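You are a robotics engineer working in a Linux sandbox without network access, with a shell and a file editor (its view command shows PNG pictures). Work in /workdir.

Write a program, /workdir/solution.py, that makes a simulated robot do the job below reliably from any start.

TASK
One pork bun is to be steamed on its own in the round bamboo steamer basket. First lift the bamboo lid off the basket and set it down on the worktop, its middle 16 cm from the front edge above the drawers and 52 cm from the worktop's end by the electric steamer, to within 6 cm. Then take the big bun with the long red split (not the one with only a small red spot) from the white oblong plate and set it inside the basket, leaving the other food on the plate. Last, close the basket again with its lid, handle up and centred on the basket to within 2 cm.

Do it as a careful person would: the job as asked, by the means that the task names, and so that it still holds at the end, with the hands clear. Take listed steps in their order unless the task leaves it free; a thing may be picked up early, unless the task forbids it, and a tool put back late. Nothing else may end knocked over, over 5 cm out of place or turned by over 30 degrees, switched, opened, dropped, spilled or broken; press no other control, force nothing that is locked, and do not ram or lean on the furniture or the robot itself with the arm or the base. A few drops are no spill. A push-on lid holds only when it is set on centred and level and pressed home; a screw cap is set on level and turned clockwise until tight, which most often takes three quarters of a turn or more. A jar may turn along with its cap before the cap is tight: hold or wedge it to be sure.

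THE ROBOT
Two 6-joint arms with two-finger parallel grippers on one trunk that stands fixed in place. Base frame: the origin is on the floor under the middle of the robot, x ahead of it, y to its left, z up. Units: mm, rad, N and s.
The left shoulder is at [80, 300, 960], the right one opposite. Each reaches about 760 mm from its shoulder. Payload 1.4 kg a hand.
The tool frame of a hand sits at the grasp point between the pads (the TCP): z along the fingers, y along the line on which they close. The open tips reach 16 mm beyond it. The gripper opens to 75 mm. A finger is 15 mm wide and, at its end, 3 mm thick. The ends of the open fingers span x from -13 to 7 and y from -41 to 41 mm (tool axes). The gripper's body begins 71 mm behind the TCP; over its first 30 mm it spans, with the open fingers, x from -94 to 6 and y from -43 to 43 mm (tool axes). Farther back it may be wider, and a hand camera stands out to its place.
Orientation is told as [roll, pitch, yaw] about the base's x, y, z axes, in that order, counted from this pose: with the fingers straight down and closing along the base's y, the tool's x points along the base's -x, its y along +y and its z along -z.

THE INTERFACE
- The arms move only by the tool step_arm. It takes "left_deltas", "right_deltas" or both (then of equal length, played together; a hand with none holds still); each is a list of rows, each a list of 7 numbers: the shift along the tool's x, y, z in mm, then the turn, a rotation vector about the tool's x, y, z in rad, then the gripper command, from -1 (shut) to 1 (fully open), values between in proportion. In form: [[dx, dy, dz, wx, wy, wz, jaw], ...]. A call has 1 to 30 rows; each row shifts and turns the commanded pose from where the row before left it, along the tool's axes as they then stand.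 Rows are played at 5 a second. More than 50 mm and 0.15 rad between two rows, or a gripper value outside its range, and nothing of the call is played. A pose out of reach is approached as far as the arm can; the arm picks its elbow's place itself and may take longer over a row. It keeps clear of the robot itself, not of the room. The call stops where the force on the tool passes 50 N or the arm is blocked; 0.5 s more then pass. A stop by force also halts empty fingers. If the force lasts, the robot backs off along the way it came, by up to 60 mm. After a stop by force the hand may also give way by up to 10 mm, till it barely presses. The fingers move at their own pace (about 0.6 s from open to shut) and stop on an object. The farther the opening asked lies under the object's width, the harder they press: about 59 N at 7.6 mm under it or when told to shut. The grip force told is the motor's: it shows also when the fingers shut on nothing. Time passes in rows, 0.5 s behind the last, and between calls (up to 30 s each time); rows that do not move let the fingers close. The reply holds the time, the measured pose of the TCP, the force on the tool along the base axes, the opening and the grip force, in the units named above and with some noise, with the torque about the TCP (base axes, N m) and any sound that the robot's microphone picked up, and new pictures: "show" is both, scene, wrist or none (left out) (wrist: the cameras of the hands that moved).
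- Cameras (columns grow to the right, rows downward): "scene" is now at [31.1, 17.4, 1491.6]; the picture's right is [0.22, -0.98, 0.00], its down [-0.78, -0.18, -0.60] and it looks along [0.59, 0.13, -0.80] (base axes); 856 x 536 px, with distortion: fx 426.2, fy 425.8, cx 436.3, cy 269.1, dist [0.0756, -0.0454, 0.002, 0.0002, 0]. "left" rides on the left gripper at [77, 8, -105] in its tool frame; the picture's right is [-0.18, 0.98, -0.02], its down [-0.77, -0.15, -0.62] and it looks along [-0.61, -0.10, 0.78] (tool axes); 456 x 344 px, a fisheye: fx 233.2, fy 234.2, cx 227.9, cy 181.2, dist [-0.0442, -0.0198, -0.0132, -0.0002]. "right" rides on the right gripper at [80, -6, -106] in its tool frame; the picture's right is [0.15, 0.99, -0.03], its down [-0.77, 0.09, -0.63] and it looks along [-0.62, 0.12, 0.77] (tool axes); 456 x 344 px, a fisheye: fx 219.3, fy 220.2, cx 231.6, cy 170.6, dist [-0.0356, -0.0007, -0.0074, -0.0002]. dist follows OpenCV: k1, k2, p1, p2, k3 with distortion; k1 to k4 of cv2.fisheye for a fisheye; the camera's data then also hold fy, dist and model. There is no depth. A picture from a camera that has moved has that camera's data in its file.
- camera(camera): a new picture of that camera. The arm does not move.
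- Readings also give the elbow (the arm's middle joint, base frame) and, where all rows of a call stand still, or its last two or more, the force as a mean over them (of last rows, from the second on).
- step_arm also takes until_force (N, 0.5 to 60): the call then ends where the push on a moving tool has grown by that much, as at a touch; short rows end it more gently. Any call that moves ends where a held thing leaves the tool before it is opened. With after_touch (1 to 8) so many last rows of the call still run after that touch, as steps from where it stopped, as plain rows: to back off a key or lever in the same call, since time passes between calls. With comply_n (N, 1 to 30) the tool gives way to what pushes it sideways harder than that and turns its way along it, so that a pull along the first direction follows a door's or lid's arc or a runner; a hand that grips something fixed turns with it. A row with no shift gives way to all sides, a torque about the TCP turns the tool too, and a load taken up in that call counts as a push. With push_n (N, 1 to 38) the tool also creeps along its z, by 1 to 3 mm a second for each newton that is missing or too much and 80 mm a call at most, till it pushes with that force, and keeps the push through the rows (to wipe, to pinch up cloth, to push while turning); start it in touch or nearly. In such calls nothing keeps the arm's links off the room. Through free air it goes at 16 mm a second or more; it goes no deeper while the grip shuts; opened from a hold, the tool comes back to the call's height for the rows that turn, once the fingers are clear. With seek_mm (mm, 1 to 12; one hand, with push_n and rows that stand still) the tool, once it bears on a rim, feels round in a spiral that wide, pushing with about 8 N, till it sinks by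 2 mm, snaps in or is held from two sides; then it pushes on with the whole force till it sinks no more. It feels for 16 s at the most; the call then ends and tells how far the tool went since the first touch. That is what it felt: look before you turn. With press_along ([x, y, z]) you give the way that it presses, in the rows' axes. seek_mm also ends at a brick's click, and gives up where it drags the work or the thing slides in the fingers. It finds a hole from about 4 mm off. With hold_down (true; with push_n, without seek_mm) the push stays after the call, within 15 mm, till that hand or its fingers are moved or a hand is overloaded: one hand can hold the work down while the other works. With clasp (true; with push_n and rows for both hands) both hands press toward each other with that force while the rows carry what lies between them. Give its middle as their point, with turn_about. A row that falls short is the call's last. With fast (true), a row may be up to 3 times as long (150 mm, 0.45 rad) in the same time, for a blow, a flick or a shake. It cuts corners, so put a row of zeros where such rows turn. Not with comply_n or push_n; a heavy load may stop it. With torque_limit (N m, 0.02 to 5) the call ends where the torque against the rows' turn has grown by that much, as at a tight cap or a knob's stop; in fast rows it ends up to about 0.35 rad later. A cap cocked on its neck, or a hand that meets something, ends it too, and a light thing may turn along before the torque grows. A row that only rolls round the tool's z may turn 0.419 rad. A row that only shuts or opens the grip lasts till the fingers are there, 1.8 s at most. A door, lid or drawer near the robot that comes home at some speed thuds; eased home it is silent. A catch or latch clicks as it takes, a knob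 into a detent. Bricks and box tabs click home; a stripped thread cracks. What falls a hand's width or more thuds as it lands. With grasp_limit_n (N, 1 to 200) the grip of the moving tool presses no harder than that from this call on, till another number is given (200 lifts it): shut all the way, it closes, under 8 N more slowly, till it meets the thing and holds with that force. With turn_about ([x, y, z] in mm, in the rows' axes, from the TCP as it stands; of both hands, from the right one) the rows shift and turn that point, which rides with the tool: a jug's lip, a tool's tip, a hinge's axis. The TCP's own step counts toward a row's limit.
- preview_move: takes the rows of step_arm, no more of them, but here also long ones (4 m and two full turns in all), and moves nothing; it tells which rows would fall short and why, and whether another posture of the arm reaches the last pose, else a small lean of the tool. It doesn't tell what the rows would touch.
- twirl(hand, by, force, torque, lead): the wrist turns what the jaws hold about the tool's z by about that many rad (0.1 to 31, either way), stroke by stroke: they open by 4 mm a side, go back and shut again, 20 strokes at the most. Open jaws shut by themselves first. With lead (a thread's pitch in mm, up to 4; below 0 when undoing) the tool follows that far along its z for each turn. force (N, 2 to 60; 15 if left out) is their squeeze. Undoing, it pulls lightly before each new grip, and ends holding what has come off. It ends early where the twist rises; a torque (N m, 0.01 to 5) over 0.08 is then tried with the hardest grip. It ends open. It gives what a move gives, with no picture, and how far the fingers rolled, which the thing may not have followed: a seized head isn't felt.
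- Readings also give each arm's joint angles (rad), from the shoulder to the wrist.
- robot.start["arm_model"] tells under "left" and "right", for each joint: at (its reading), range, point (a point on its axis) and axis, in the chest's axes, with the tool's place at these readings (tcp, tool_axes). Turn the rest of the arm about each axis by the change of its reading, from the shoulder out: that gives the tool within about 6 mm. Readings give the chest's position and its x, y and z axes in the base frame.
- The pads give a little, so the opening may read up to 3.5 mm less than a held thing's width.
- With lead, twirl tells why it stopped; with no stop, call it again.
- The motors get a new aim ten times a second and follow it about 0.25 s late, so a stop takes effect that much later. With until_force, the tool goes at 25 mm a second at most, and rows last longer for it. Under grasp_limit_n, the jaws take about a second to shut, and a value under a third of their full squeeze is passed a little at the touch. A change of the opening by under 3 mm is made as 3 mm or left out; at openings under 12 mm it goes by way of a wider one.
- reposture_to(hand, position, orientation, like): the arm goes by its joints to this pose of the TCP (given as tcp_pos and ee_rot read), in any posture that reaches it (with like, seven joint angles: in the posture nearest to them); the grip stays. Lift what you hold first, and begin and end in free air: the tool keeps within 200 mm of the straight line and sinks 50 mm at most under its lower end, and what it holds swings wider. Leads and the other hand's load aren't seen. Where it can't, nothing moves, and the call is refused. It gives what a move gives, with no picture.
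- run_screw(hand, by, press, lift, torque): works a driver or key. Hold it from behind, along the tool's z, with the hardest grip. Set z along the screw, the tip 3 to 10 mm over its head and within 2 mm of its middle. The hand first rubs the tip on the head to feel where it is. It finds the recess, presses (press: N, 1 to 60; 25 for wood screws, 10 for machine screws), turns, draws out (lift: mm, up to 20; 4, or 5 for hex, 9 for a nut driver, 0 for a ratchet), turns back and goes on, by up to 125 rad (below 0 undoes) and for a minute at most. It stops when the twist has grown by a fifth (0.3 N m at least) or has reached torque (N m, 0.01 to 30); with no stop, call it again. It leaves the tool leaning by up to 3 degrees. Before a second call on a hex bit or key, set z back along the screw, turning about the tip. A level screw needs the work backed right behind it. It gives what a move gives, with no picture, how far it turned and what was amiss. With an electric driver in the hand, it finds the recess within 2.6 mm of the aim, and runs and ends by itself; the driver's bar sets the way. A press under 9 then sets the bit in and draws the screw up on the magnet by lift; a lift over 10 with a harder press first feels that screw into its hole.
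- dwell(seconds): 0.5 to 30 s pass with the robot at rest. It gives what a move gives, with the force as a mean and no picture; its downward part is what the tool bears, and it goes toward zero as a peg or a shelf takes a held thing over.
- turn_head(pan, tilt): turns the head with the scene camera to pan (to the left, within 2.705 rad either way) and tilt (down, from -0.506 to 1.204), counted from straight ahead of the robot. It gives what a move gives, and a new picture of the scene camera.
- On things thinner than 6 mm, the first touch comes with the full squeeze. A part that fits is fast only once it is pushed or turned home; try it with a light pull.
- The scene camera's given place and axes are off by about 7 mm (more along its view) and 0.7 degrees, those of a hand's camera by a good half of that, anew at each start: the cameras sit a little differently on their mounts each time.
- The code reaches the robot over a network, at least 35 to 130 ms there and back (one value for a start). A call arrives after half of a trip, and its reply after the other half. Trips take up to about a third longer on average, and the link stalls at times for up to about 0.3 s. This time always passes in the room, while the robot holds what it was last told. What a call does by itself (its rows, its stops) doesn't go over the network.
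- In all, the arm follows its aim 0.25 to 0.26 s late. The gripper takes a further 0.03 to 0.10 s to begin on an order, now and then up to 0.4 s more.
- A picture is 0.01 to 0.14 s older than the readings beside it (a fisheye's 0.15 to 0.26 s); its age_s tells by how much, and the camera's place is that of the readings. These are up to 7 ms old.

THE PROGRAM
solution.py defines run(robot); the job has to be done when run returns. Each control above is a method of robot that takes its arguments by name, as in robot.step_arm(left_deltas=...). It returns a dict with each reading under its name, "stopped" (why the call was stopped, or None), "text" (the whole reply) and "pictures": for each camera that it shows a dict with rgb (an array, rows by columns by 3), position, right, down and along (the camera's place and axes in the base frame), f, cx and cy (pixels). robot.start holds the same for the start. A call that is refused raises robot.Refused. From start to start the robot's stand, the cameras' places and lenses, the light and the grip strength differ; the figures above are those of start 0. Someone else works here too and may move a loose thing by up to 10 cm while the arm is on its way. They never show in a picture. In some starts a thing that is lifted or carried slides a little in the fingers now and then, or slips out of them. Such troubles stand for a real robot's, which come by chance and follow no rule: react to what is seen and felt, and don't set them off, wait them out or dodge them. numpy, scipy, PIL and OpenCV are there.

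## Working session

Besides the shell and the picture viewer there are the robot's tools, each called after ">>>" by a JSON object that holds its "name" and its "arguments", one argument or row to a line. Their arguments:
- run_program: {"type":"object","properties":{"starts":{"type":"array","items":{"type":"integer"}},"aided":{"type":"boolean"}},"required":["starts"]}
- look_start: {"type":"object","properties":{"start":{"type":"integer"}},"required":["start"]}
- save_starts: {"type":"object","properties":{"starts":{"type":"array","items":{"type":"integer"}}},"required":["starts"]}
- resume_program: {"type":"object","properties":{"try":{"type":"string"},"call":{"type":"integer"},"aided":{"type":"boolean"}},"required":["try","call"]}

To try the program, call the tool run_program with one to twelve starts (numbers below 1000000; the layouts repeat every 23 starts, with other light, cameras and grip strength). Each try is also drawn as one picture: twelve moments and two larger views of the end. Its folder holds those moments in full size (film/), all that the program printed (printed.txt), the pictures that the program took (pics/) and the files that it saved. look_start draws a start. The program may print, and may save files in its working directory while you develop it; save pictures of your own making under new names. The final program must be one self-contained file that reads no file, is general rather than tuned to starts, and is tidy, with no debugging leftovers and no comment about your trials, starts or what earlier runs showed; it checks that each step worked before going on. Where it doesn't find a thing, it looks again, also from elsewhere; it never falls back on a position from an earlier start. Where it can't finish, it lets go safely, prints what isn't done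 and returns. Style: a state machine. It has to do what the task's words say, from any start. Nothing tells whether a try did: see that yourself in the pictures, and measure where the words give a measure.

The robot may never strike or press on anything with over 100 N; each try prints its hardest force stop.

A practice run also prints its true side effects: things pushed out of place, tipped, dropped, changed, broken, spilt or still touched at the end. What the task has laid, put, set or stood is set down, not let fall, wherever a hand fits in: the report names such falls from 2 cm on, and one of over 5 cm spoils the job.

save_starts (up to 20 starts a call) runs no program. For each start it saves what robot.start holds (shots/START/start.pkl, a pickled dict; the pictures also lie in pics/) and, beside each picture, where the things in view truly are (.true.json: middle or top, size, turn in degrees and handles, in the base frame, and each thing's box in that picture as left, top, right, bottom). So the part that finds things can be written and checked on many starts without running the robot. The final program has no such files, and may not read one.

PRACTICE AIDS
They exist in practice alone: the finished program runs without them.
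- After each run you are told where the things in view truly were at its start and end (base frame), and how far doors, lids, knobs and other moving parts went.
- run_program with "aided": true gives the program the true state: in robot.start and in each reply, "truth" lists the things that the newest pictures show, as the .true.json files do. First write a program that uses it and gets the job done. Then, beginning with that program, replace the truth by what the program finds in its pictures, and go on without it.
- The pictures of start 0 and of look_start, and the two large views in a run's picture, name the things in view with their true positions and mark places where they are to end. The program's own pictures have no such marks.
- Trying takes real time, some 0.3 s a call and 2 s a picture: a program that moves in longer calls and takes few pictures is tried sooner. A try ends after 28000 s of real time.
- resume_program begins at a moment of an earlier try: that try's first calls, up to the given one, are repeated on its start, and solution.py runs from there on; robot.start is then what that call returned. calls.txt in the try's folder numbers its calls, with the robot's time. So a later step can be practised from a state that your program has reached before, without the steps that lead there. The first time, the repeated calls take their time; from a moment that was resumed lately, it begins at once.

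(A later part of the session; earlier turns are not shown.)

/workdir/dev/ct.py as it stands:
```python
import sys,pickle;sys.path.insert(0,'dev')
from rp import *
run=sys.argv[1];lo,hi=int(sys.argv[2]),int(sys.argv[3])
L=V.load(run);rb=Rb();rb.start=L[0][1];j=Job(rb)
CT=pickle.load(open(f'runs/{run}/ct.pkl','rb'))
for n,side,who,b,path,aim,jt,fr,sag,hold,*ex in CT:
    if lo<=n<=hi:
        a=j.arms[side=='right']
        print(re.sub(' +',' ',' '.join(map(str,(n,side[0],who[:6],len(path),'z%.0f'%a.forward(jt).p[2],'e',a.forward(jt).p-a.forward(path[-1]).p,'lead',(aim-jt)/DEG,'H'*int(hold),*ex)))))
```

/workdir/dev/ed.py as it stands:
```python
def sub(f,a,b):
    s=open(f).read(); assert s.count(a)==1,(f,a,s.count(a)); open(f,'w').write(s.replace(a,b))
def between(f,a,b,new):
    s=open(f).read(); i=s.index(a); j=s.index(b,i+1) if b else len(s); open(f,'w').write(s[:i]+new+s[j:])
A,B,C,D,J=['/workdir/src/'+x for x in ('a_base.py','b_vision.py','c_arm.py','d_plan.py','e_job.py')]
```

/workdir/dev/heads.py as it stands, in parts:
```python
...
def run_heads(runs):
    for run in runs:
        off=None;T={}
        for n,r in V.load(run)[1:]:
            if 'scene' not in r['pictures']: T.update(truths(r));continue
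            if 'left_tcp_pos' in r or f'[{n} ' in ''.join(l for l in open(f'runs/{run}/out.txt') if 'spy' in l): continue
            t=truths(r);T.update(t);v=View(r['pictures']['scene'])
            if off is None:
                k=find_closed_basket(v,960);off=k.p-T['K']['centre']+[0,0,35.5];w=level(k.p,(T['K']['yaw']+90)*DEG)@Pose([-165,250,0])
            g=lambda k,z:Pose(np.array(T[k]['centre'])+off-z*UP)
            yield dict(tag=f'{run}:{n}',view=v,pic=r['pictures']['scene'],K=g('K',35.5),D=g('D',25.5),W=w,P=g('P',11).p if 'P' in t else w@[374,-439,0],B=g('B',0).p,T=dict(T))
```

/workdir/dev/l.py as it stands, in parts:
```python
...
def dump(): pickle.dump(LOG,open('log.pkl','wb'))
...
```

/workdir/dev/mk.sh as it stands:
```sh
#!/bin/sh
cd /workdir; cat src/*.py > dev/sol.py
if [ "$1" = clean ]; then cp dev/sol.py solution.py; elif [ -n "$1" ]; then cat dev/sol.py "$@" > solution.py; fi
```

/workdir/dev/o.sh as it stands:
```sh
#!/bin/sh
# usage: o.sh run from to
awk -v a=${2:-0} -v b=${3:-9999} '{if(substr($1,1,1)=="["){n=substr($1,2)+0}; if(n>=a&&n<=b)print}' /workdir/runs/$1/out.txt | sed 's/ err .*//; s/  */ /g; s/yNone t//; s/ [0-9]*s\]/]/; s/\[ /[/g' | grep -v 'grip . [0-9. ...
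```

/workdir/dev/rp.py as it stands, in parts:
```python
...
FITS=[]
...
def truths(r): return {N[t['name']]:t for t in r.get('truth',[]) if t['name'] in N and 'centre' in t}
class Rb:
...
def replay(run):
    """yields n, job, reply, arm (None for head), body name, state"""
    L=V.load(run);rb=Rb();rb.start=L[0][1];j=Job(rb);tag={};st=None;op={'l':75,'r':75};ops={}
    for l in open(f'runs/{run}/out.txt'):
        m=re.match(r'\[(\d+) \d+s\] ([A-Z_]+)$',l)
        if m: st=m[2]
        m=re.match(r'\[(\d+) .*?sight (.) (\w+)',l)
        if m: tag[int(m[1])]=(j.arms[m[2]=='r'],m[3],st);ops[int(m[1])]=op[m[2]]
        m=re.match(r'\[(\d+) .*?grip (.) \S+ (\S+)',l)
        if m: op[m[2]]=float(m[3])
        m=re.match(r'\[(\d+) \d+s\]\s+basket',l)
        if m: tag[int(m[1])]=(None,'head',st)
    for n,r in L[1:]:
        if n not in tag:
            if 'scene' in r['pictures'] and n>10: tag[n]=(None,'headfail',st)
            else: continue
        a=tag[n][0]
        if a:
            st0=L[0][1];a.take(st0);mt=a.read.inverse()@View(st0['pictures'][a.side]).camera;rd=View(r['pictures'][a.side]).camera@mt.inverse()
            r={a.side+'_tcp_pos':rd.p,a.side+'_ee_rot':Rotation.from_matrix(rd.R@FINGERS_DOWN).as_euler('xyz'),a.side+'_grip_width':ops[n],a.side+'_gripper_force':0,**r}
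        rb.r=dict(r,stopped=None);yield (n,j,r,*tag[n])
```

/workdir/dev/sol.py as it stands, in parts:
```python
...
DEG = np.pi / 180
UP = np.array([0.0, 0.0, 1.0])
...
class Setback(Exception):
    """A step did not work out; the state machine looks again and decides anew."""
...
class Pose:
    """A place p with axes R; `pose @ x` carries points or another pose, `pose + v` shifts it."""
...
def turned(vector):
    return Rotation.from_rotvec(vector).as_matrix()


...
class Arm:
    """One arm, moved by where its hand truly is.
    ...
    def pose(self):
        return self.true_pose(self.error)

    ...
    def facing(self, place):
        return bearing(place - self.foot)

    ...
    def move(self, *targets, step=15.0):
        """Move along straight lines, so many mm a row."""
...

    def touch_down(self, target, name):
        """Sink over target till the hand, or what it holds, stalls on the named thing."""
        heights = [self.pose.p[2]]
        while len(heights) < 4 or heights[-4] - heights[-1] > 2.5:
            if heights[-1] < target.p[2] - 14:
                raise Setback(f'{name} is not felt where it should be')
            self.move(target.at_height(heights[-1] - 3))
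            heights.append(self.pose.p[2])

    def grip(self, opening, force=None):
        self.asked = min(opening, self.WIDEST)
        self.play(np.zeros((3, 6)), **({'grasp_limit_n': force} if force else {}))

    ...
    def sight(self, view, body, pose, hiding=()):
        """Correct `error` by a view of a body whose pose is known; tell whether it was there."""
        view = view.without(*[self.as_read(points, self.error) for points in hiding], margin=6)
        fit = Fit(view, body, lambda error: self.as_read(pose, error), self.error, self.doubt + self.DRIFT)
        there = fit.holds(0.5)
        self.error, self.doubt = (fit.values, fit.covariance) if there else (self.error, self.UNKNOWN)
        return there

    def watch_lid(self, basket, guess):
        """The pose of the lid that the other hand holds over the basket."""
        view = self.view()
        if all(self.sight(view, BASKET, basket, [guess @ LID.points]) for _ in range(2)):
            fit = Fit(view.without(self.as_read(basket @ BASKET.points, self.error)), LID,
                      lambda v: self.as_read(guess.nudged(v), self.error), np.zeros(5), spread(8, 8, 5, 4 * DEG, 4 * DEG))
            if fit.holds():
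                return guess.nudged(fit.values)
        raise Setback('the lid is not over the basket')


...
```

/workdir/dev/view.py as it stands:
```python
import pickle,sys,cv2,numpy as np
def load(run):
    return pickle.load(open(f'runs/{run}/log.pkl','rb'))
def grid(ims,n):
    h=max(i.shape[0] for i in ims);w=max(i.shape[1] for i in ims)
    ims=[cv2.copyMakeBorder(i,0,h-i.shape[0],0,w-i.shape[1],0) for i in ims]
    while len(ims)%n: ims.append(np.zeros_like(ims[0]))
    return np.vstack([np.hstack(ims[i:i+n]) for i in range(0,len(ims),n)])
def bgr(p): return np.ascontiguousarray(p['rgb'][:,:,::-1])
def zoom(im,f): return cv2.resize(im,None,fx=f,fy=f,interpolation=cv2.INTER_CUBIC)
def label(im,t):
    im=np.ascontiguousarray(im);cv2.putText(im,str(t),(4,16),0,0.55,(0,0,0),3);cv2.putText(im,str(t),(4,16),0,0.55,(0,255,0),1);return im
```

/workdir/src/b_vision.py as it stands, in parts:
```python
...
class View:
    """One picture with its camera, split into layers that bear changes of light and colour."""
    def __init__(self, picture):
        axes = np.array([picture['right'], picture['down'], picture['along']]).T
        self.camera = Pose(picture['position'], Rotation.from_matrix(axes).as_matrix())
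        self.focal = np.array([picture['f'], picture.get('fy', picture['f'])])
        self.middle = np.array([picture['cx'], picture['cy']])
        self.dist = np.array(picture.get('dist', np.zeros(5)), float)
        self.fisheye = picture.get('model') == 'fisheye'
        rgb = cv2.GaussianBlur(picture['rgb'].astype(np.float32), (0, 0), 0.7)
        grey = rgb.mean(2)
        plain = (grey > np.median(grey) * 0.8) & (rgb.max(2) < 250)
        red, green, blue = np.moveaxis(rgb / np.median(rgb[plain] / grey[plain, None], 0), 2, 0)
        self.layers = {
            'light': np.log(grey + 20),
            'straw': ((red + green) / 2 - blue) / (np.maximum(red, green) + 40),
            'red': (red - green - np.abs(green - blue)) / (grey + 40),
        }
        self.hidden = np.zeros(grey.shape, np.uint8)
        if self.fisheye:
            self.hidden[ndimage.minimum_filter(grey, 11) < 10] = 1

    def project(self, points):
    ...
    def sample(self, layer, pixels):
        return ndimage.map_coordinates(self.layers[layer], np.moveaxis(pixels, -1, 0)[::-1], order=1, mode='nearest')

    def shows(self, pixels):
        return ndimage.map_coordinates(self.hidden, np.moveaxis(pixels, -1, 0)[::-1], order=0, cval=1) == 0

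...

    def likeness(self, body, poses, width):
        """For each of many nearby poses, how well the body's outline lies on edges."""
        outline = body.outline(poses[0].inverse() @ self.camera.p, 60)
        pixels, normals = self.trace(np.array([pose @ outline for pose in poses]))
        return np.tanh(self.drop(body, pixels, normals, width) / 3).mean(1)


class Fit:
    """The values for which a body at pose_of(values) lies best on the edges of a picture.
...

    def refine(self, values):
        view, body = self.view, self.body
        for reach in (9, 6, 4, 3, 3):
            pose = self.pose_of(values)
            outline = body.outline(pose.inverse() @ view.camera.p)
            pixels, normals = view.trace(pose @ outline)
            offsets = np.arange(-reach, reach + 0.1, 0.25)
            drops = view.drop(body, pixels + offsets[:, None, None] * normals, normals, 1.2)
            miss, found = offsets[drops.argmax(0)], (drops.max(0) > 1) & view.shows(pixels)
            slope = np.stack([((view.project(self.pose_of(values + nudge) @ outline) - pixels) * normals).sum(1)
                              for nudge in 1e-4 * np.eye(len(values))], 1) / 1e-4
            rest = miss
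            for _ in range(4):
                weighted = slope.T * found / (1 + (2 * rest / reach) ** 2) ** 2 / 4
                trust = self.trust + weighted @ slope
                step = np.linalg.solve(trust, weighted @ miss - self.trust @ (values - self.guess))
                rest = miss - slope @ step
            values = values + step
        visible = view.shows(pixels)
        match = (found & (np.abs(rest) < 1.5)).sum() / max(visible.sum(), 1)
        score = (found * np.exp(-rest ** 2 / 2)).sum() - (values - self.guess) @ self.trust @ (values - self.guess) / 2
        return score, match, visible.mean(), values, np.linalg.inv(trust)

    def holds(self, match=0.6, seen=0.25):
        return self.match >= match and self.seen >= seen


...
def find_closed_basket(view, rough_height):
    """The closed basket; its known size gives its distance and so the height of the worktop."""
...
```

View /workdir/tmp/a.png

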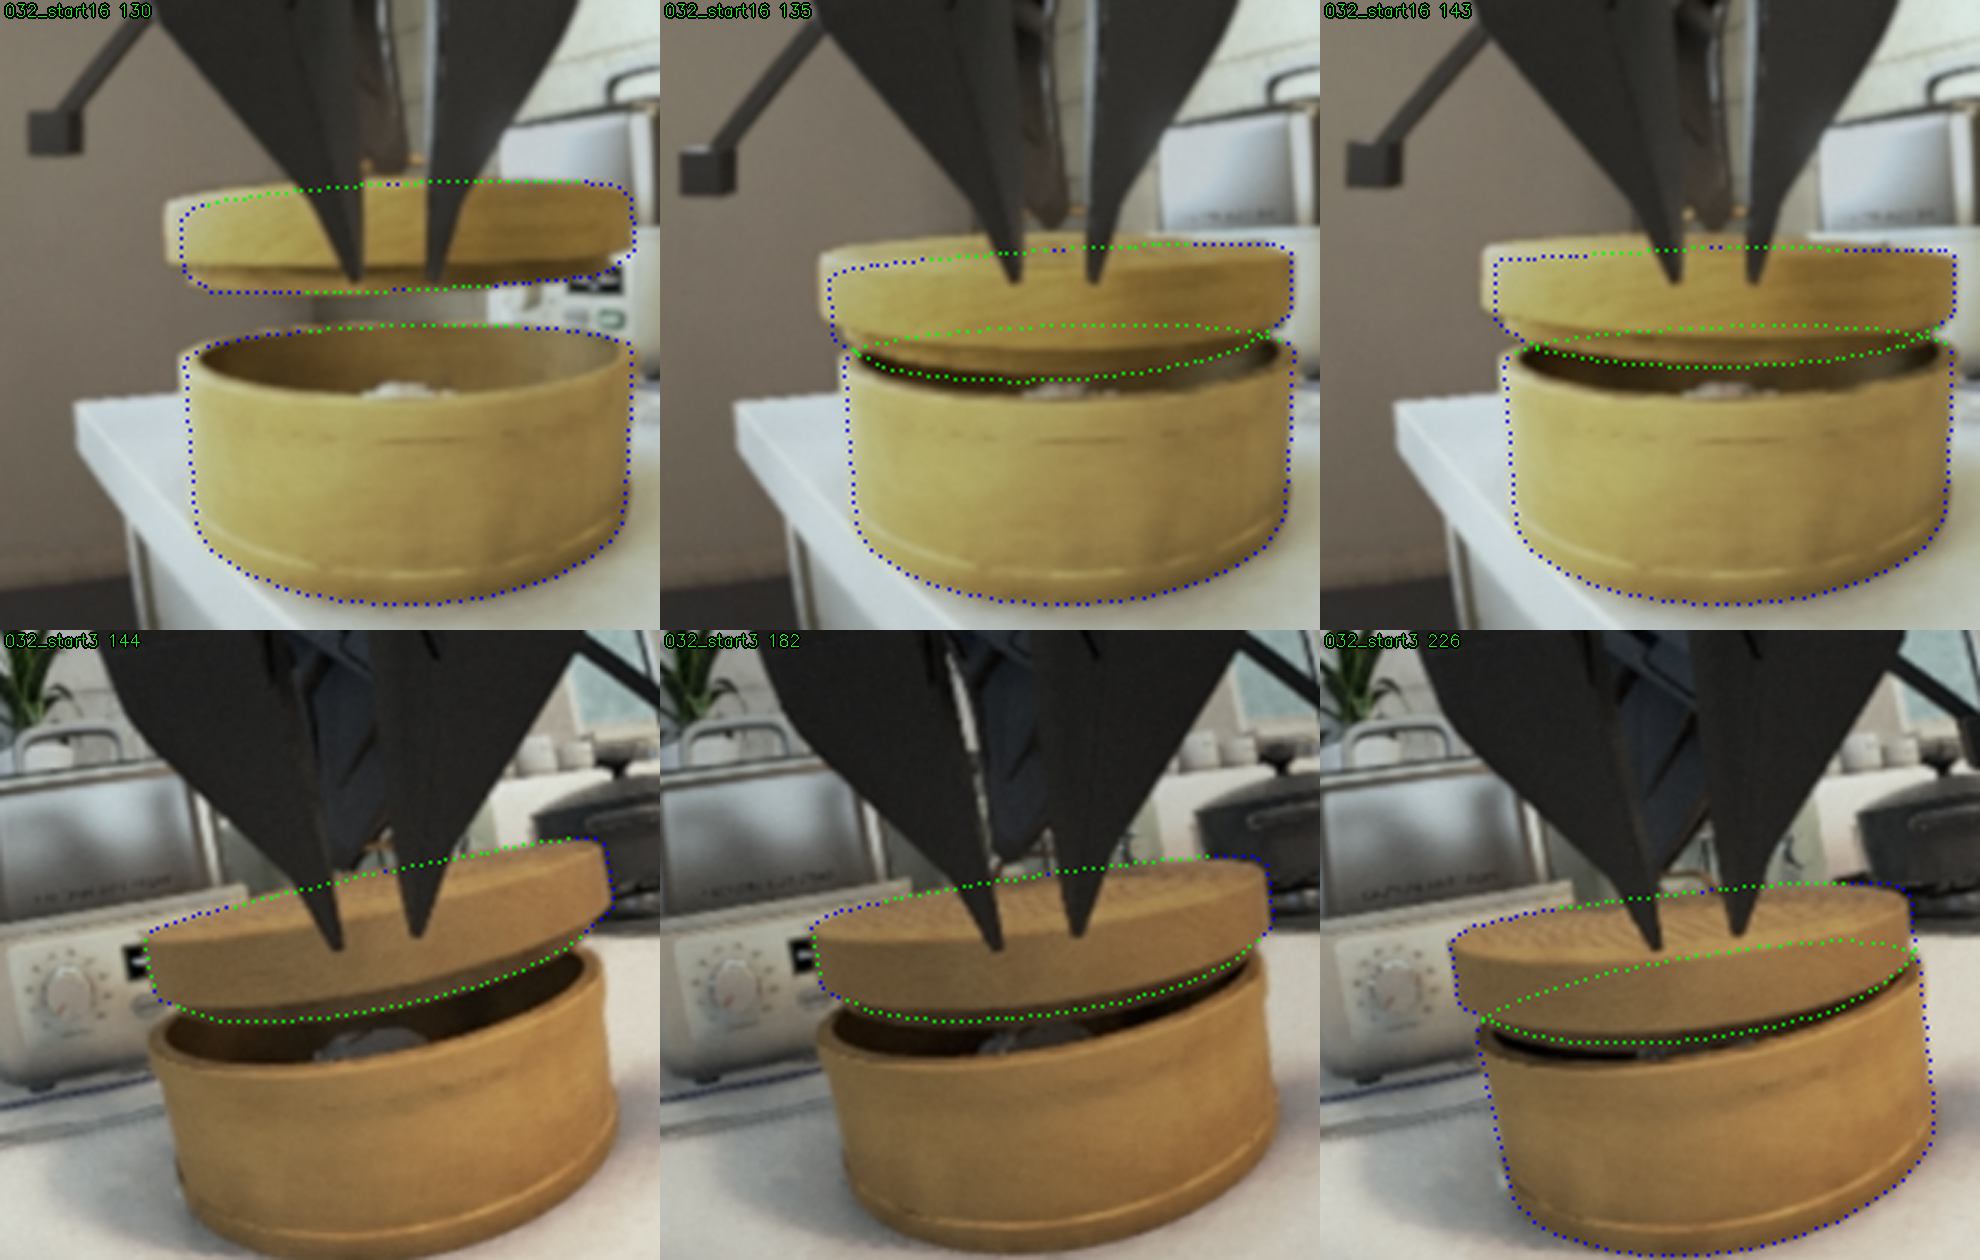

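```bash
cd /workdir && export OMP_NUM_THREADS=1 && python3 dev/ct.py 032_start3 211 233 | cut -c1-220; cat > tmp/t6.py <<'E'
import sys;sys.path.insert(0,'dev')
from rp import *
np.set_printoptions(precision=2)
r=dict(V.load('032_start16'))[130];v=View(r['pictures']['right'])
for y in (188,260):
  for k in ('straw','light'):
    L=v.layers[k][::-1,::-1];print(y,k,L[y,170:192],'\n   R',L[y,322:338])
E
python3 tmp/t6.py; grep -h -B3 "touch" runs/03[12]*/out.txt | grep -A1 watch | cut -c1-150 | grep -v '^--'
```

```text
212 r settle 3 z970 e [-2.9 -0. -6.2] lead [-0.1 -1.1 -0.6 -0.3 0.3 0. ] H
213 r settle 1 z976 e [-0.1 0.7 -1. ] lead [-0. -1.4 -0.1 -1.2 -0.6 -0.3] H
214 r carry 7 z1048 e [-1.4 -1.8 -7.3] lead [ 0.3 0.4 -0.9 -0.3 0. -0.4] H
215 r carry 15 z1051 e [-0.2 -1.1 -8.7] lead [ 0.2 -0.1 -0. -0.9 0.2 -0.4] H
217 l seat_l 21 z1027 e [-0.5 0.4 3.1] lead [-0.1 -0.2 0.6 -0.8 0.2 -0.2] 
220 r settle 1 z1040 e [ 0. -0. -9.8] lead [-0.1 0. -0.7 -0.2 0.3 0. ] H
221 r settle 2 z1048 e [-0.6 -0.6 -2. ] lead [-0. -1.4 0.5 -1.5 0.1 0.3] H
222 r settle 1 z1049 e [ 1.6 -0.2 -1.2] lead [ 0.1 -1.7 0.8 -1.4 -0.3 0.3] H
223 r settle 1 z1052 e [-1.3 -0.5 1.8] lead [ 0. -1.7 1.4 -2.1 0. 0. ] H
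224 r settle 1 z1049 e [ 0.3 -0. -0.6] lead [-0. -1.4 0.7 -1.5 0.3 -0.1] H
227 r settle 2 z1045 e [ 1.5 -0.1 -9.6] lead [-0. 0.5 -1.9 0.4 0. -0.2] H
228 r settle 2 z1057 e [-2.9 -1.4 2.8] lead [-0.1 -0.6 -1.5 -0.4 0.2 0.1] H
229 r settle 2 z1052 e [-0.5 -1.2 -2.2] lead [ 0. 1.7 -3.3 0.7 -0.1 0.2] H
230 r settle 2 z1049 e [ 1.2 1. -5.5] lead [ 0. 0.2 -0.9 -0.2 -0.2 0.1] H
231 r settle 2 z1048 e [ 1.1 -0.5 -6.3] lead [ 0.1 -0.9 -1.3 -0.3 0.2 -0.2] H
232 r settle 2 z1053 e [ 0.1 0.2 -1.1] lead [ 0.1 -0. -0.2 -0.7 0.2 0.1] H
233 l rise_t 3 z1058 e [-0.2 0.3 -2.9] lead [-0.1 0.3 -0.6 0.5 0.2 -0.2] 
188 straw [0.05 0.06 0.07 0.08 0.09 0.09 0.08 0.07 0.08 0.09 0.11 0.13 0.15 0.17 0.18 0.19 0.2  0.21 0.22 0.23 0.24 0.25] 
   R [ 0.35  0.35  0.35  0.34  0.33  0.32  0.29  0.22  0.12  0.02 -0.04 -0.07 -0.08 -0.08 -0.07 -0.06]
188 light [4.86 4.85 4.86 4.9  5.02 5.17 5.27 5.3  5.29 5.27 5.25 5.23 5.22 5.21 5.21 5.2  5.19 5.19 5.18 5.17 5.16 5.15] 
   R [4.71 4.73 4.75 4.76 4.77 4.78 4.8  4.88 5.03 5.18 5.28 5.32 5.33 5.32 5.31 5.29]
260 straw [-0.12 -0.12 -0.12 -0.12 -0.12 -0.12 -0.12 -0.12 -0.12 -0.12 -0.11 -0.09 -0.05  0.01  0.07  0.11  0.14  0.16  0.18  0.2   0.21  0.22] 
   R [ 0.3   0.3   0.3   0.29  0.27  0.24  0.18  0.09  0.01 -0.04 -0.06 -0.06 -0.06 -0.06 -0.06 -0.07]
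260 light [5.44 5.44 5.43 5.43 5.43 5.44 5.44 5.44 5.44 5.43 5.43 5.42 5.39 5.35 5.32 5.29 5.28 5.26 5.24 5.23 5.21 5.21] 
   R [4.85 4.84 4.83 4.83 4.82 4.83 4.9  5.05 5.2  5.28 5.31 5.31 5.31 5.31 5.31 5.32]
[158 245s]   watch 0.95 0.37 guess [-1.2  0.1 79.3] seen [-0.9  0.1 79.1] [0.2 0. ] true (array([-3., -2., 69.]), 1)
[168 253s]   touch l None [ 1.4 -0.   0.5]
[196 304s]   watch 1.00 0.29 guess [-0.5  0.2 79.9] seen [-1.   0.4 78.9] [-1.6  1.4] true (array([-2., -1., 70.]), 0)
[203 310s]   touch l None [ 1.3 -1.5  1.4]
[175 282s]   watch 0.78 0.46 guess [-0.7 -1.6 80.3] seen [-0.  -0.4 79.9] [-0.3 -0.6] true (array([-1.,  1., 70.]), 2)
[182 288s]   touch r None [0.9 0.4 1.8]
[143 231s]   watch 0.69 0.38 guess [-0.5  0.4 80.3] seen [-0.3  1.6 80.4] [0.6 0.2] true (array([-6., -3., 71.]), 2)
[149 236s]   touch l None [ 1.4 -1.2  5. ]
[152 239s]   watch 0.72 0.38 guess [-0.1  0.4 80.5] seen [-1.6  0.7 82. ] [ 0.5 -0.3] true (array([-7., -2., 72.]), 2)
[159 245s]   touch l None [ 1.7 -0.7  5.3]
[165 249s]   watch 0.77 0.37 guess [-0.1  0.2 80.5] seen [ 0.8  1.5 81. ] [0.  0.1] true (array([-5., -2., 70.]), 3)
[170 254s]   touch l None [ 1.4 -1.4  6.1]
[174 257s]   watch 0.80 0.38 guess [ 0.4 -0.6 80.3] seen [ 1.   0.1 79.5] [0.1 0.1] true (array([-5., -3., 69.]), 2)
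[179 261s]   touch l None [ 2. -1.  5.]
[183 264s]   watch 0.73 0.38 guess [-0.1 -0.  80.8] seen [ 1.4  0.7 81.5] [-0.1  0.3] true (array([-4., -3., 70.]), 2)
[189 270s]   touch l None [ 1.3 -1.6  5.8]
[152 249s]   watch 0.97 0.32 guess [-1.5 -0.6 81.1] seen [ 0.4  1.7 82.8] [ 1.  -0.8] true (array([-2.,  0., 73.]), 0)
[161 256s]   touch l None [ 2.3  0.7 -0.6]
[157 246s]   watch 0.97 0.33 guess [ 0.6  0.  79.4] seen [ 0.5 -0.9 79. ] [0.  0.2] true (array([ 0., -2., 69.]), 0)
[167 254s]   touch l None [ 1.6 -1.1 -2.2]
[281 487s]   watch 0.92 0.30 guess [-0.9 -0.9 78.5] seen [-0.9 -0.9 77.4] [0.  0.9] true (array([ 2., -1., 66.]), 2)
[287 492s]   touch r None [1.4 1.1 8. ]
[295 498s]   watch 0.97 0.30 guess [ 0.7 -0.  79.8] seen [ 0.3  0.2 79.7] [-0.3 -0.2] true (array([ 3.,  0., 69.]), 0)
[298 501s]   touch r None [ 0.2 -1.  14. ]
[306 507s]   watch 0.94 0.30 guess [-0.5  0.5 79.9] seen [-0.5  0.3 80.5] [-0.4 -0.5] true (array([ 2.,  1., 69.]), 0)
[314 514s]   touch r None [0.3 0.6 0.3]
```

```bash
cd /workdir && dev/o.sh 032_start11 84 156 | cut -c1-150;  dev/o.sh 032_start12 92 140 | grep -v "sight" | cut -c1-150
```

```text
[85] sight r BASKET True 1.00 0.82 chi 0.8 d [-1.7 -1.6 -3.3]
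[85] plan_bun_move right m 20 take m47 y-3 l36 leave m19 y31 l40
[88] sight r PLATE True 0.85 1.00 chi 3.3 d [-1.1 1.5 5. ]
[91] sight r PLATE True 0.95 0.91 chi 0.9 d [0.5 -1.8 1.2]
[92] grip r 72 72.1 0.1
[96] sight r PLATE True 0.72 0.84 chi 0.7 d [0.3 -1.7 -1. ]
[100] grip r 48 47.9 1.5
[101] PLACE_BUN
[105] sight r LID True 0.85 0.67 chi 0.5 d [-0.3 -0.6 -1.3]
[110] spy 47.9 1.1 ('B', [494.0, -24.0, 962.0]) ('K', [557.0, 210.0, 945.0])
[111] grip r 62.0 61.9 0.2
[116] basket [163.4 -245.5 0. ] lid [161.2 -519.4 0. ] [-0. 0.] strap -30 plate [158.2 -775.3] 0.2 bun [103.7 -477.7 35. ]
[116] truth D [151.4 -514.8 28.4] y-38.0 t0 B [99.9 -474.6 54.4]  K [155.8 -240.5 38.4] y-89.0 t0 P [149.3 -770. 13.4] y-92.0 t0
[116] TAKE_BUN
[116] plan_bun_move left m 14 take m14 y-37 l30 leave m14 y-11 l36
[119] sight l BASKET True 1.00 0.84 chi 0.9 d [0.1 -2.2 -2.8]
[119] plan_bun_move left m 20 take m26 y-37 l33 leave m14 y-11 l36
[122] sight l LID True 0.94 0.79 chi 0.8 d [0.3 2.4 0.8]
[125] sight l LID True 0.96 0.78 chi 0.2 d [-0.2 -0.3 -0.4]
[133] sight l LID True 0.99 0.82 chi 0.2 d [0.7 -0.1 -1.3]
[136] grip l 48 47.2 0.2
[137] grip l 44.5 43.4 1.3
[138] PLACE_BUN
[142] sight l BASKET True 1.00 0.42 chi 1.0 d [0.3 -3.4 0.8]
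[149] spy 43.4 1.5 ('B', [560.0, 210.0, 947.0]) ('K', [557.0, 210.0, 945.0])
[155] basket [163.4 -245.5 0. ] lid [161.1 -519.6 0. ] [-0. 0.] strap -32 plate [158.1 -775.3] 0.1 bun True
[155] truth D [151.4 -514.8 28.4] y-38.0 t0 B [161.8 -239.3 34.4]  K [155.8 -240.5 38.4] y-89.0 t0 P [149.3 -770. 13.4] y-92.0 t0
[155] TAKE_LID
[155] plan_lid_move left m 36 take m36 y-32 l50 leave m43 y-11 l50
[94] grip r 72 71.9 0.1
[101] !! step_arm stopped in row 1 (right hand): the held thing left the tool; the commanded pose is now the measured one []
take_bun: stopped in row 1 (right hand): the held thing left the tool; the commanded pose is now the measured one
[101] RECOVER
[107] basket [176.1 -248.3 0. ] lid [161.3 -520.9 0. ] [-0. 0.] strap -6 plate [164.3 -772.4] -1.5 bun [136. -727. 6.]
[107] truth D [168. -510.8 18.4] y178.0 t0 B [140.4 -712.6 15.4]  K [185.2 -239.3 28.4] y-87.0 t0 P [172. -759.4 3.4] y-89.0 t0
[107] TAKE_BUN
[107] plan_bun_move right m 17 take m21 y1 l39 leave m11 y24 l42
[110] plan_bun_move right m 17 take m18 y1 l39 leave m11 y24 l42
[117] grip r 72 71.9 0.1
[125] grip r 48 46.4 1.1
[126] PLACE_BUN
[135] spy 46.4 0.5 ('B', [624.0, -38.0, 942.0]) ('K', [628.0, -37.0, 939.0])
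[136] grip r 62.0 62.3 0.1
```

```bash
cd /workdir && export OMP_NUM_THREADS=1 && cat > dev/wset.py <<'E'
"""collect watch pictures: python3 dev/wset.py -> tmp/WS.pkl"""
import sys;sys.path.insert(0,'dev')
from rp import *
import os,pickle
out=[]
fl=lambda s:np.array(s.split(),float)
for run in sorted(os.listdir('runs')):
    if run<'018' or not os.path.exists(f'runs/{run}/log.pkl'): continue
    txt=open(f'runs/{run}/out.txt').read()
    W={int(n):fl(g) for n,g in re.findall(r'\[(\d+) \S+\s+watch .*?guess \[(.*?)\].*true \(',txt)}
    E={int(n):np.r_[fl(a)*DEG,fl(b)] for n,a,b in re.findall(r'\[(\d+) \S+\s+sight .*?err \[(.*?)\] \[(.*?)\]',txt)}
    M={s:fl(m) for s,m in re.findall(r'mount (.) \[(.*?)\]',txt)}
    if not W: continue
    L=V.load(run);first=next(r for n,r in L[1:] if 'scene' in r['pictures'] and 'left_tcp_pos' not in r)
    off=find_closed_basket(View(first['pictures']['scene']),960).p-truths(first)['K']['centre']
    for n,j,r,a,name,st in replay(run):
        T=truths(r)
        if a and st=='SEAT_LID' and 'D' in T and 'K' in T:
            d=np.array(T['D']['centre'])-T['K']['centre']+[0,0,10.5]
            s0=dict(L[0][1]);s0['pictures']={k:dict(p,rgb=p['rgb'][::8,::8]) for k,p in s0['pictures'].items()}
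            out.append(dict(tag=f'{run}:{n}',start=s0,side=a.side,r=dict(r,stopped=None),err=E[n],mount=M.get(a.side[0],np.zeros(3)),K=off+T['K']['centre'],guess=W.get(n,np.array([0,0,90.])),true=d,tilt=T['D'].get('tilt')))
pickle.dump(out,open('tmp/WS.pkl','wb'));print(len(out))
E
cat > dev/t_watch.py <<'E'
import sys;sys.path.insert(0,'dev')
from rp import *
import pickle
exec(open(sys.argv[1]).read() if len(sys.argv)>1 else '')
res=[];ims=[]
for w in pickle.load(open('tmp/WS.pkl','rb')):
    rb=Rb();rb.start=w['start'];rb.r=w['r'];a=Arm(rb,w['side']);a.error=w['err'];a.doubt=a.DRIFT;a.mount=w['mount'];a.asked=14
    try: l=a.watch_lid(Pose(w['K']),Pose(w['K']+w['guess']));e=l.p-w['K']-w['true']
    except Setback: e=np.full(3,np.nan)
    f=FITS[-1];e=turned(-a.facing(w['K'])*UP)@e;res.append([*e,f.match,f.seen])
    if not np.hypot(*e[:2])<3.2 or abs(e[2])>2: print(w['tag'],e,'%.2f %.2f'%(f.match,f.seen))
res=np.array(res);np.set_printoptions(precision=2);print(len(res),'mean',np.nanmean(res,0),'sd',np.nanstd(res,0),'min',np.nanmin(res,0))
E
python3 dev/wset.py && python3 dev/t_watch.py
```

```text
68
019_start14:118 [ 2.5 -2.4  0.6] 0.91 0.29
023_start11:163 [ 3.6  1.  -0.7] 0.97 0.29
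023_start11:166 [ 3.5  0.2 -0.4] 0.94 0.29
023_start11:180 [ 3.9 -0.3 -0.8] 0.95 0.31
023_start16:209 [ 4.2 -2.4 -1.9] 0.60 0.50
023_start16:217 [ 2.5 -1.7 -2.6] 0.74 0.36
023_start16:225 [-3.   2.4  2.9] 0.74 0.36
023_start16:228 [-3.8  2.5  2.9] 0.71 0.35
023_start16:236 [-3.4  1.7  3.1] 0.75 0.37
023_start16:248 [-3.4  3.1  2.5] 0.69 0.35
026_start15:154 [-1.   1.  -2.6] 0.97 0.30
031_start6:147 [ 0.5  0.5 -2.9] 0.94 0.42
031_start6:151 [ 3.5  0.1 -0.8] 1.00 0.33
032_start11:191 [3.6 0.2 0. ] 0.97 0.28
032_start16:130 [ 6.5 -3.9 -1.6] 0.78 0.49
032_start16:135 [nan nan nan] 0.58 0.38
032_start16:139 [ 7.5 -1.8 -1.3] 0.73 0.37
032_start16:143 [ 6.3 -1.  -0.9] 0.70 0.38
032_start16:152 [ 6.2 -2.4 -0.6] 0.72 0.38
032_start16:165 [ 6.1 -1.8  0.4] 0.76 0.38
032_start16:174 [ 7.  -2.6 -0.4] 0.80 0.38
032_start16:183 [ 6.7 -1.6  0.7] 0.75 0.37
032_start3:144 [nan nan nan] 1.00 0.24
032_start3:182 [nan nan nan] 1.00 0.23
68 mean [ 1.17 -0.53 -0.11  0.89  0.35] sd [2.73 1.43 1.21 0.11 0.06] min [-3.76 -3.87 -2.89  0.58  0.23]
```

```bash
cd /workdir && export OMP_NUM_THREADS=1 && cat > tmp/v1.py <<'E'
import os
K,G,T0=map(float,os.environ['PP'].split())
_d=View.drop
def drop(self, body, pixels, normals, width):
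    if body.layer!='straw': return _d(self,body,pixels,normals,width)
    inner, outer = (pixels + way * width * normals for way in (-1, 1))
    fall = self.sample('straw', inner)-self.sample('straw', outer)
    step = np.abs(self.sample('light', inner)-self.sample('light', outer))
    wide = self.sample('straw', pixels - G*normals)-self.sample('straw', pixels+G*normals)
    fall = fall + K*np.tanh(step/T0)*np.clip(wide/0.1,0,1)
    return fall / body.contrast * (self.shows(inner) & self.shows(outer))
View.drop=drop
Fit.holds.__defaults__=(0.6,0.15)
E
for p in "0.1 10 0.25" "0.1 14 0.25" "0.06 12 0.2"; do echo "== $p"; PP="$p" python3 dev/t_watch.py tmp/v1.py; done
```

```text
== 0.1 10 0.25
019_start14:115 [ 1.1 -3.1  1. ] 0.94 0.28
019_start14:118 [ 2.8 -2.3  0.7] 0.94 0.29
023_start11:163 [ 3.2  0.9 -0.3] 0.97 0.29
023_start11:180 [ 3.7 -0.4 -0.6] 0.95 0.31
023_start16:225 [-0.2  1.5  2.6] 0.89 0.37
023_start16:228 [1.4 0.3 2.2] 0.91 0.36
023_start16:236 [-2.9  1.3  3.1] 0.89 0.37
023_start16:248 [-1.6  2.4  2.5] 0.93 0.36
030_start23:207 [-0.8 -1.6 -3. ] 1.00 0.32
031_start6:147 [ 0.3  0.5 -2.4] 0.90 0.43
031_start6:151 [ 3.4  0.  -0.3] 1.00 0.34
032_start11:191 [3.6 0.1 0.4] 0.97 0.28
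032_start16:130 [ 6.1 -4.1 -1.8] 0.81 0.49
032_start16:135 [-2.9  2.  -1.8] 0.91 0.38
032_start16:139 [1.3 2.1 2.5] 0.78 0.38
032_start16:143 [-2.5  3.   0.1] 0.83 0.38
032_start16:183 [-1.5  2.9  4. ] 0.83 0.38
032_start3:281 [-3.8 -0.5  1.3] 0.92 0.32
68 mean [ 0.45 -0.24  0.14  0.92  0.35] sd [1.98 1.34 1.23 0.07 0.07] min [-3.82 -4.14 -2.99  0.74  0.23]
== 0.1 14 0.25
019_start14:118 [ 2.8 -2.3  0.7] 0.94 0.29
023_start11:163 [ 3.4  0.9 -0.2] 0.97 0.29
023_start11:180 [ 3.7 -0.4 -0.6] 0.95 0.31
023_start16:225 [-0.2  1.6  2.7] 0.93 0.37
023_start16:228 [1.5 0.4 2.3] 0.93 0.36
023_start16:236 [-2.9  1.3  3.1] 0.93 0.37
023_start16:248 [-1.8  2.5  2.6] 0.93 0.36
030_start23:207 [-0.8 -1.6 -3. ] 1.00 0.32
031_start6:147 [ 0.2  0.5 -2.5] 0.90 0.43
031_start6:151 [ 3.4  0.  -0.3] 1.00 0.34
032_start11:191 [3.7 0.  0.5] 0.97 0.28
032_start16:143 [-2.6  3.1  0.2] 0.85 0.38
032_start16:152 [1.9 0.8 2.7] 0.89 0.38
032_start16:183 [-3.8  3.2  1.2] 0.83 0.39
032_start3:281 [-3.8 -0.5  1.3] 0.92 0.32
68 mean [ 0.29 -0.15  0.17  0.93  0.35] sd [1.91 1.27 1.09 0.06 0.07] min [-3.82 -2.55 -2.99  0.76  0.23]
== 0.06 12 0.2
019_start14:115 [ 2.4 -3.8  1. ] 0.94 0.28
019_start14:118 [ 2.7 -2.3  0.6] 0.94 0.29
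023_start11:163 [ 3.4  1.  -0.4] 0.97 0.29
023_start11:180 [ 3.8 -0.4 -0.7] 0.92 0.31
023_start16:225 [-0.7  1.6  2.8] 0.91 0.37
023_start16:228 [0.8 0.8 2.6] 0.86 0.36
023_start16:236 [-3.5  1.6  3.2] 0.86 0.37
023_start16:248 [-2.3  2.7  2.6] 0.90 0.35
030_start23:207 [-0.9 -1.6 -3. ] 1.00 0.32
031_start6:147 [ 0.4  0.5 -2.5] 0.92 0.43
031_start6:151 [ 3.5  0.  -0.4] 1.00 0.33
032_start11:191 [3.7 0.2 0.3] 0.97 0.28
032_start16:130 [ 5.1 -3.4 -1.9] 0.82 0.50
032_start16:143 [ 4.8 -0.5 -0.9] 0.71 0.38
032_start16:183 [-3.1  1.8  1.3] 0.80 0.38
032_start3:281 [-4.1 -0.5  1.2] 0.92 0.32
68 mean [ 0.61 -0.37 -0.01  0.92  0.35] sd [2.03 1.28 1.2  0.08 0.07] min [-4.07 -3.76 -3.    0.7   0.23]
```

```bash
cd /workdir && export OMP_NUM_THREADS=1 && grep -c "def drop" src/b_vision.py && cp -r src tmp/src_before_glare && cat > tmp/e.py <<'E'
import sys;sys.path.insert(0,'dev')
from ed import *
between(B,"    def drop(self","    def likeness(",'''    def across(self, layer, pixels, normals, width):
        return self.sample(layer, pixels - width * normals) - self.sample(layer, pixels + width * normals)

    def drop(self, body, pixels, normals, width):
        """How clearly the layer shows a body's edge across an outline, in units of its contrast.

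        Bamboo pales where it gleams, so near the end of its colour a step in light counts too.
        """
        inner, outer = (pixels + way * (width + 1.2 * body.ridge) * normals for way in (-1, 1))
        if body.ridge:
            within, on, beyond = ndimage.uniform_filter1d(self.sample(body.layer, [inner, pixels, outer]), 5, mode='wrap')
            gleam, shade = on - (within + beyond) / 2 - np.abs(within - beyond) / 5, np.tanh((beyond - on) / 0.1)
            fall = np.maximum(gleam, 2 * body.contrast * shade)
        else:
            fall = self.across(body.layer, pixels, normals, width)
        if body.layer == 'straw' and self.fisheye:
            ending = np.clip(self.across('straw', pixels, normals, 14), 0, 0.1)
            fall += ending * np.tanh(4 * np.abs(self.across('light', pixels, normals, width)))
        return fall / body.contrast * (self.shows(inner) & self.shows(outer))

''')
sub(B,'''            self.hidden[ndimage.minimum_filter(grey, 11) < 10] = 1
''','''            rows, columns = np.indices(grey.shape)
            fringe = np.hypot(columns - self.middle[0], rows - self.middle[1]) > 0.75 * self.focal[0]
            self.hidden[fringe & (ndimage.minimum_filter(grey, 11) < 10)] = 1
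''')
sub(B,'''        score = (found * np.exp(-rest ** 2 / 2)).sum() - (values - self.guess) @ self.trust @ (values - self.guess) / 2
''','''        score = (found * np.exp(-rest ** 2 / 2)).sum() - self.surprise(values) / 2
''')
sub(B,'''    def refine(self, values):''','''    def surprise(self, values):
        return (values - self.guess) @ self.trust @ (values - self.guess)

    def refine(self, values):''')
sub(C,'''        there = fit.holds(0.5)
        self.error, self.doubt = (fit.values, fit.covariance) if there else (self.error, self.UNKNOWN)
''','''        there = fit.holds(0.5) and fit.surprise(fit.values) < 22
        self.error, self.doubt = (fit.values, fit.covariance) if there else (self.error, self.doubt + self.UNKNOWN)
''')
sub(C,"            if fit.holds():\n                return guess","            if fit.holds(0.6, 0.15):\n                return guess")
between(C,"    def touch_down(","    def grip(",'''    def touch_down(self, target, name):
        """Sink over target till the hand, or what it holds, stalls on the named thing."""
        heights, patience = [self.pose.p[2] - target.p[2]], 3
        while len(heights) <= patience or heights[-1 - patience] - heights[-1] > 2.5:
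            if heights[-1] < -14:
                raise Setback(f'{name} is not felt where it should be')
            self.move(target + (heights[-1] - 3) * UP)
            heights.append(self.pose.p[2] - target.p[2])
            patience = 3 if heights[-1] < 7 else 5

''')
E
python3 tmp/e.py && dev/mk.sh && python3 dev/t_watch.py; cat dev/t_plan.py
```

```text
1
023_start11:163 [ 3.4  0.9 -0.2] 0.97 0.29
023_start11:180 [ 3.7 -0.4 -0.6] 0.95 0.31
023_start16:225 [-0.2  1.6  2.7] 0.93 0.37
023_start16:228 [1.5 0.4 2.3] 0.93 0.36
023_start16:236 [-3.   1.3  3.1] 0.93 0.37
023_start16:248 [-1.7  2.4  2.6] 0.93 0.36
030_start23:207 [-0.8 -1.6 -3. ] 1.00 0.32
031_start6:147 [ 0.2  0.5 -2.5] 0.90 0.43
031_start6:151 [ 3.4  0.  -0.3] 1.00 0.34
032_start11:191 [3.7 0.1 0.4] 0.94 0.28
032_start16:143 [-2.6  3.1  0.2] 0.85 0.38
032_start16:152 [1.9 0.8 2.7] 0.89 0.38
032_start16:183 [-3.8  3.2  1.2] 0.83 0.39
032_start3:281 [-3.8 -0.5  1.3] 0.87 0.32
68 mean [ 0.2  -0.12  0.17  0.92  0.36] sd [1.9  1.24 1.09 0.06 0.06] min [-3.8  -2.4  -2.99  0.76  0.27]
import sys,time;sys.path.insert(0,'dev')
from sol import *
from shots import *
np.set_printoptions(precision=0,suppress=True,linewidth=200)
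class Rb: pass
r=lambda x:int(round(x))
for s,d,c,y,b in shots([int(a) for a in sys.argv[1:]] or [0,1,2,3,4,5,6,7,8,9,11,12,14,15,16,17]):
    rb=Rb();rb.start=d;arms=[Arm(rb,'left'),Arm(rb,'right')];k=Pose(c);w=level(c,y)@Pose([-165,250,0]);goal=w@[160,-520,0]
    obs=[surface(c[2]),wall(k)];t=time.time()
    p=plan_lid_move(arms,k+LID_SEAT*UP,y+np.pi/2,goal,30,obs)
    txt=f'{s} lid {p.arm.side[0]} m{r(p.take.margin)}/{r(p.leave.margin)} lean{r(p.lean/DEG)} askew{r(wrapped(p.take.yaw-y-np.pi/2,np.pi)/DEG)} sh{r(apart(p.leave.place,goal))}'
    obs.append(disc(p.leave.place,LID_HEIGHT,100));b=b.copy();b[2]=c[2]+6
    for bun in (b,w@[135,-733,6]):
        q=plan_bun_move(arms,bun,y,k,obs);txt+=f' | {q.arm.side[0]} take m{r(q.take.margin)} y{r((q.take.yaw-y)/DEG)} l{r(q.take.lean/DEG)}'
    txt+=f' leave m{r(q.leave.margin)} l{r(q.leave.lean/DEG)} sh{r(apart(q.leave.grip.p,c))} z{r(q.leave.grip.p[2]-c[2])}'
    pl=w@level([374,-439,0],2*DEG)
    q=plan_plate_slide(arms,pl,[pl,w@level([210,-490,0]),w@level([165,-780,0])],[disc(c,115,100)])
    print(txt,f'| plate {q.arm.side[0]} m{r(q.margin)} al{r(q.hold.p[1])} l{r(np.arccos(-q.hold.R[2,2])/DEG)} t{r(bearing(q.hold.R[:,2])/DEG)}',round(time.time()-t,1))
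```

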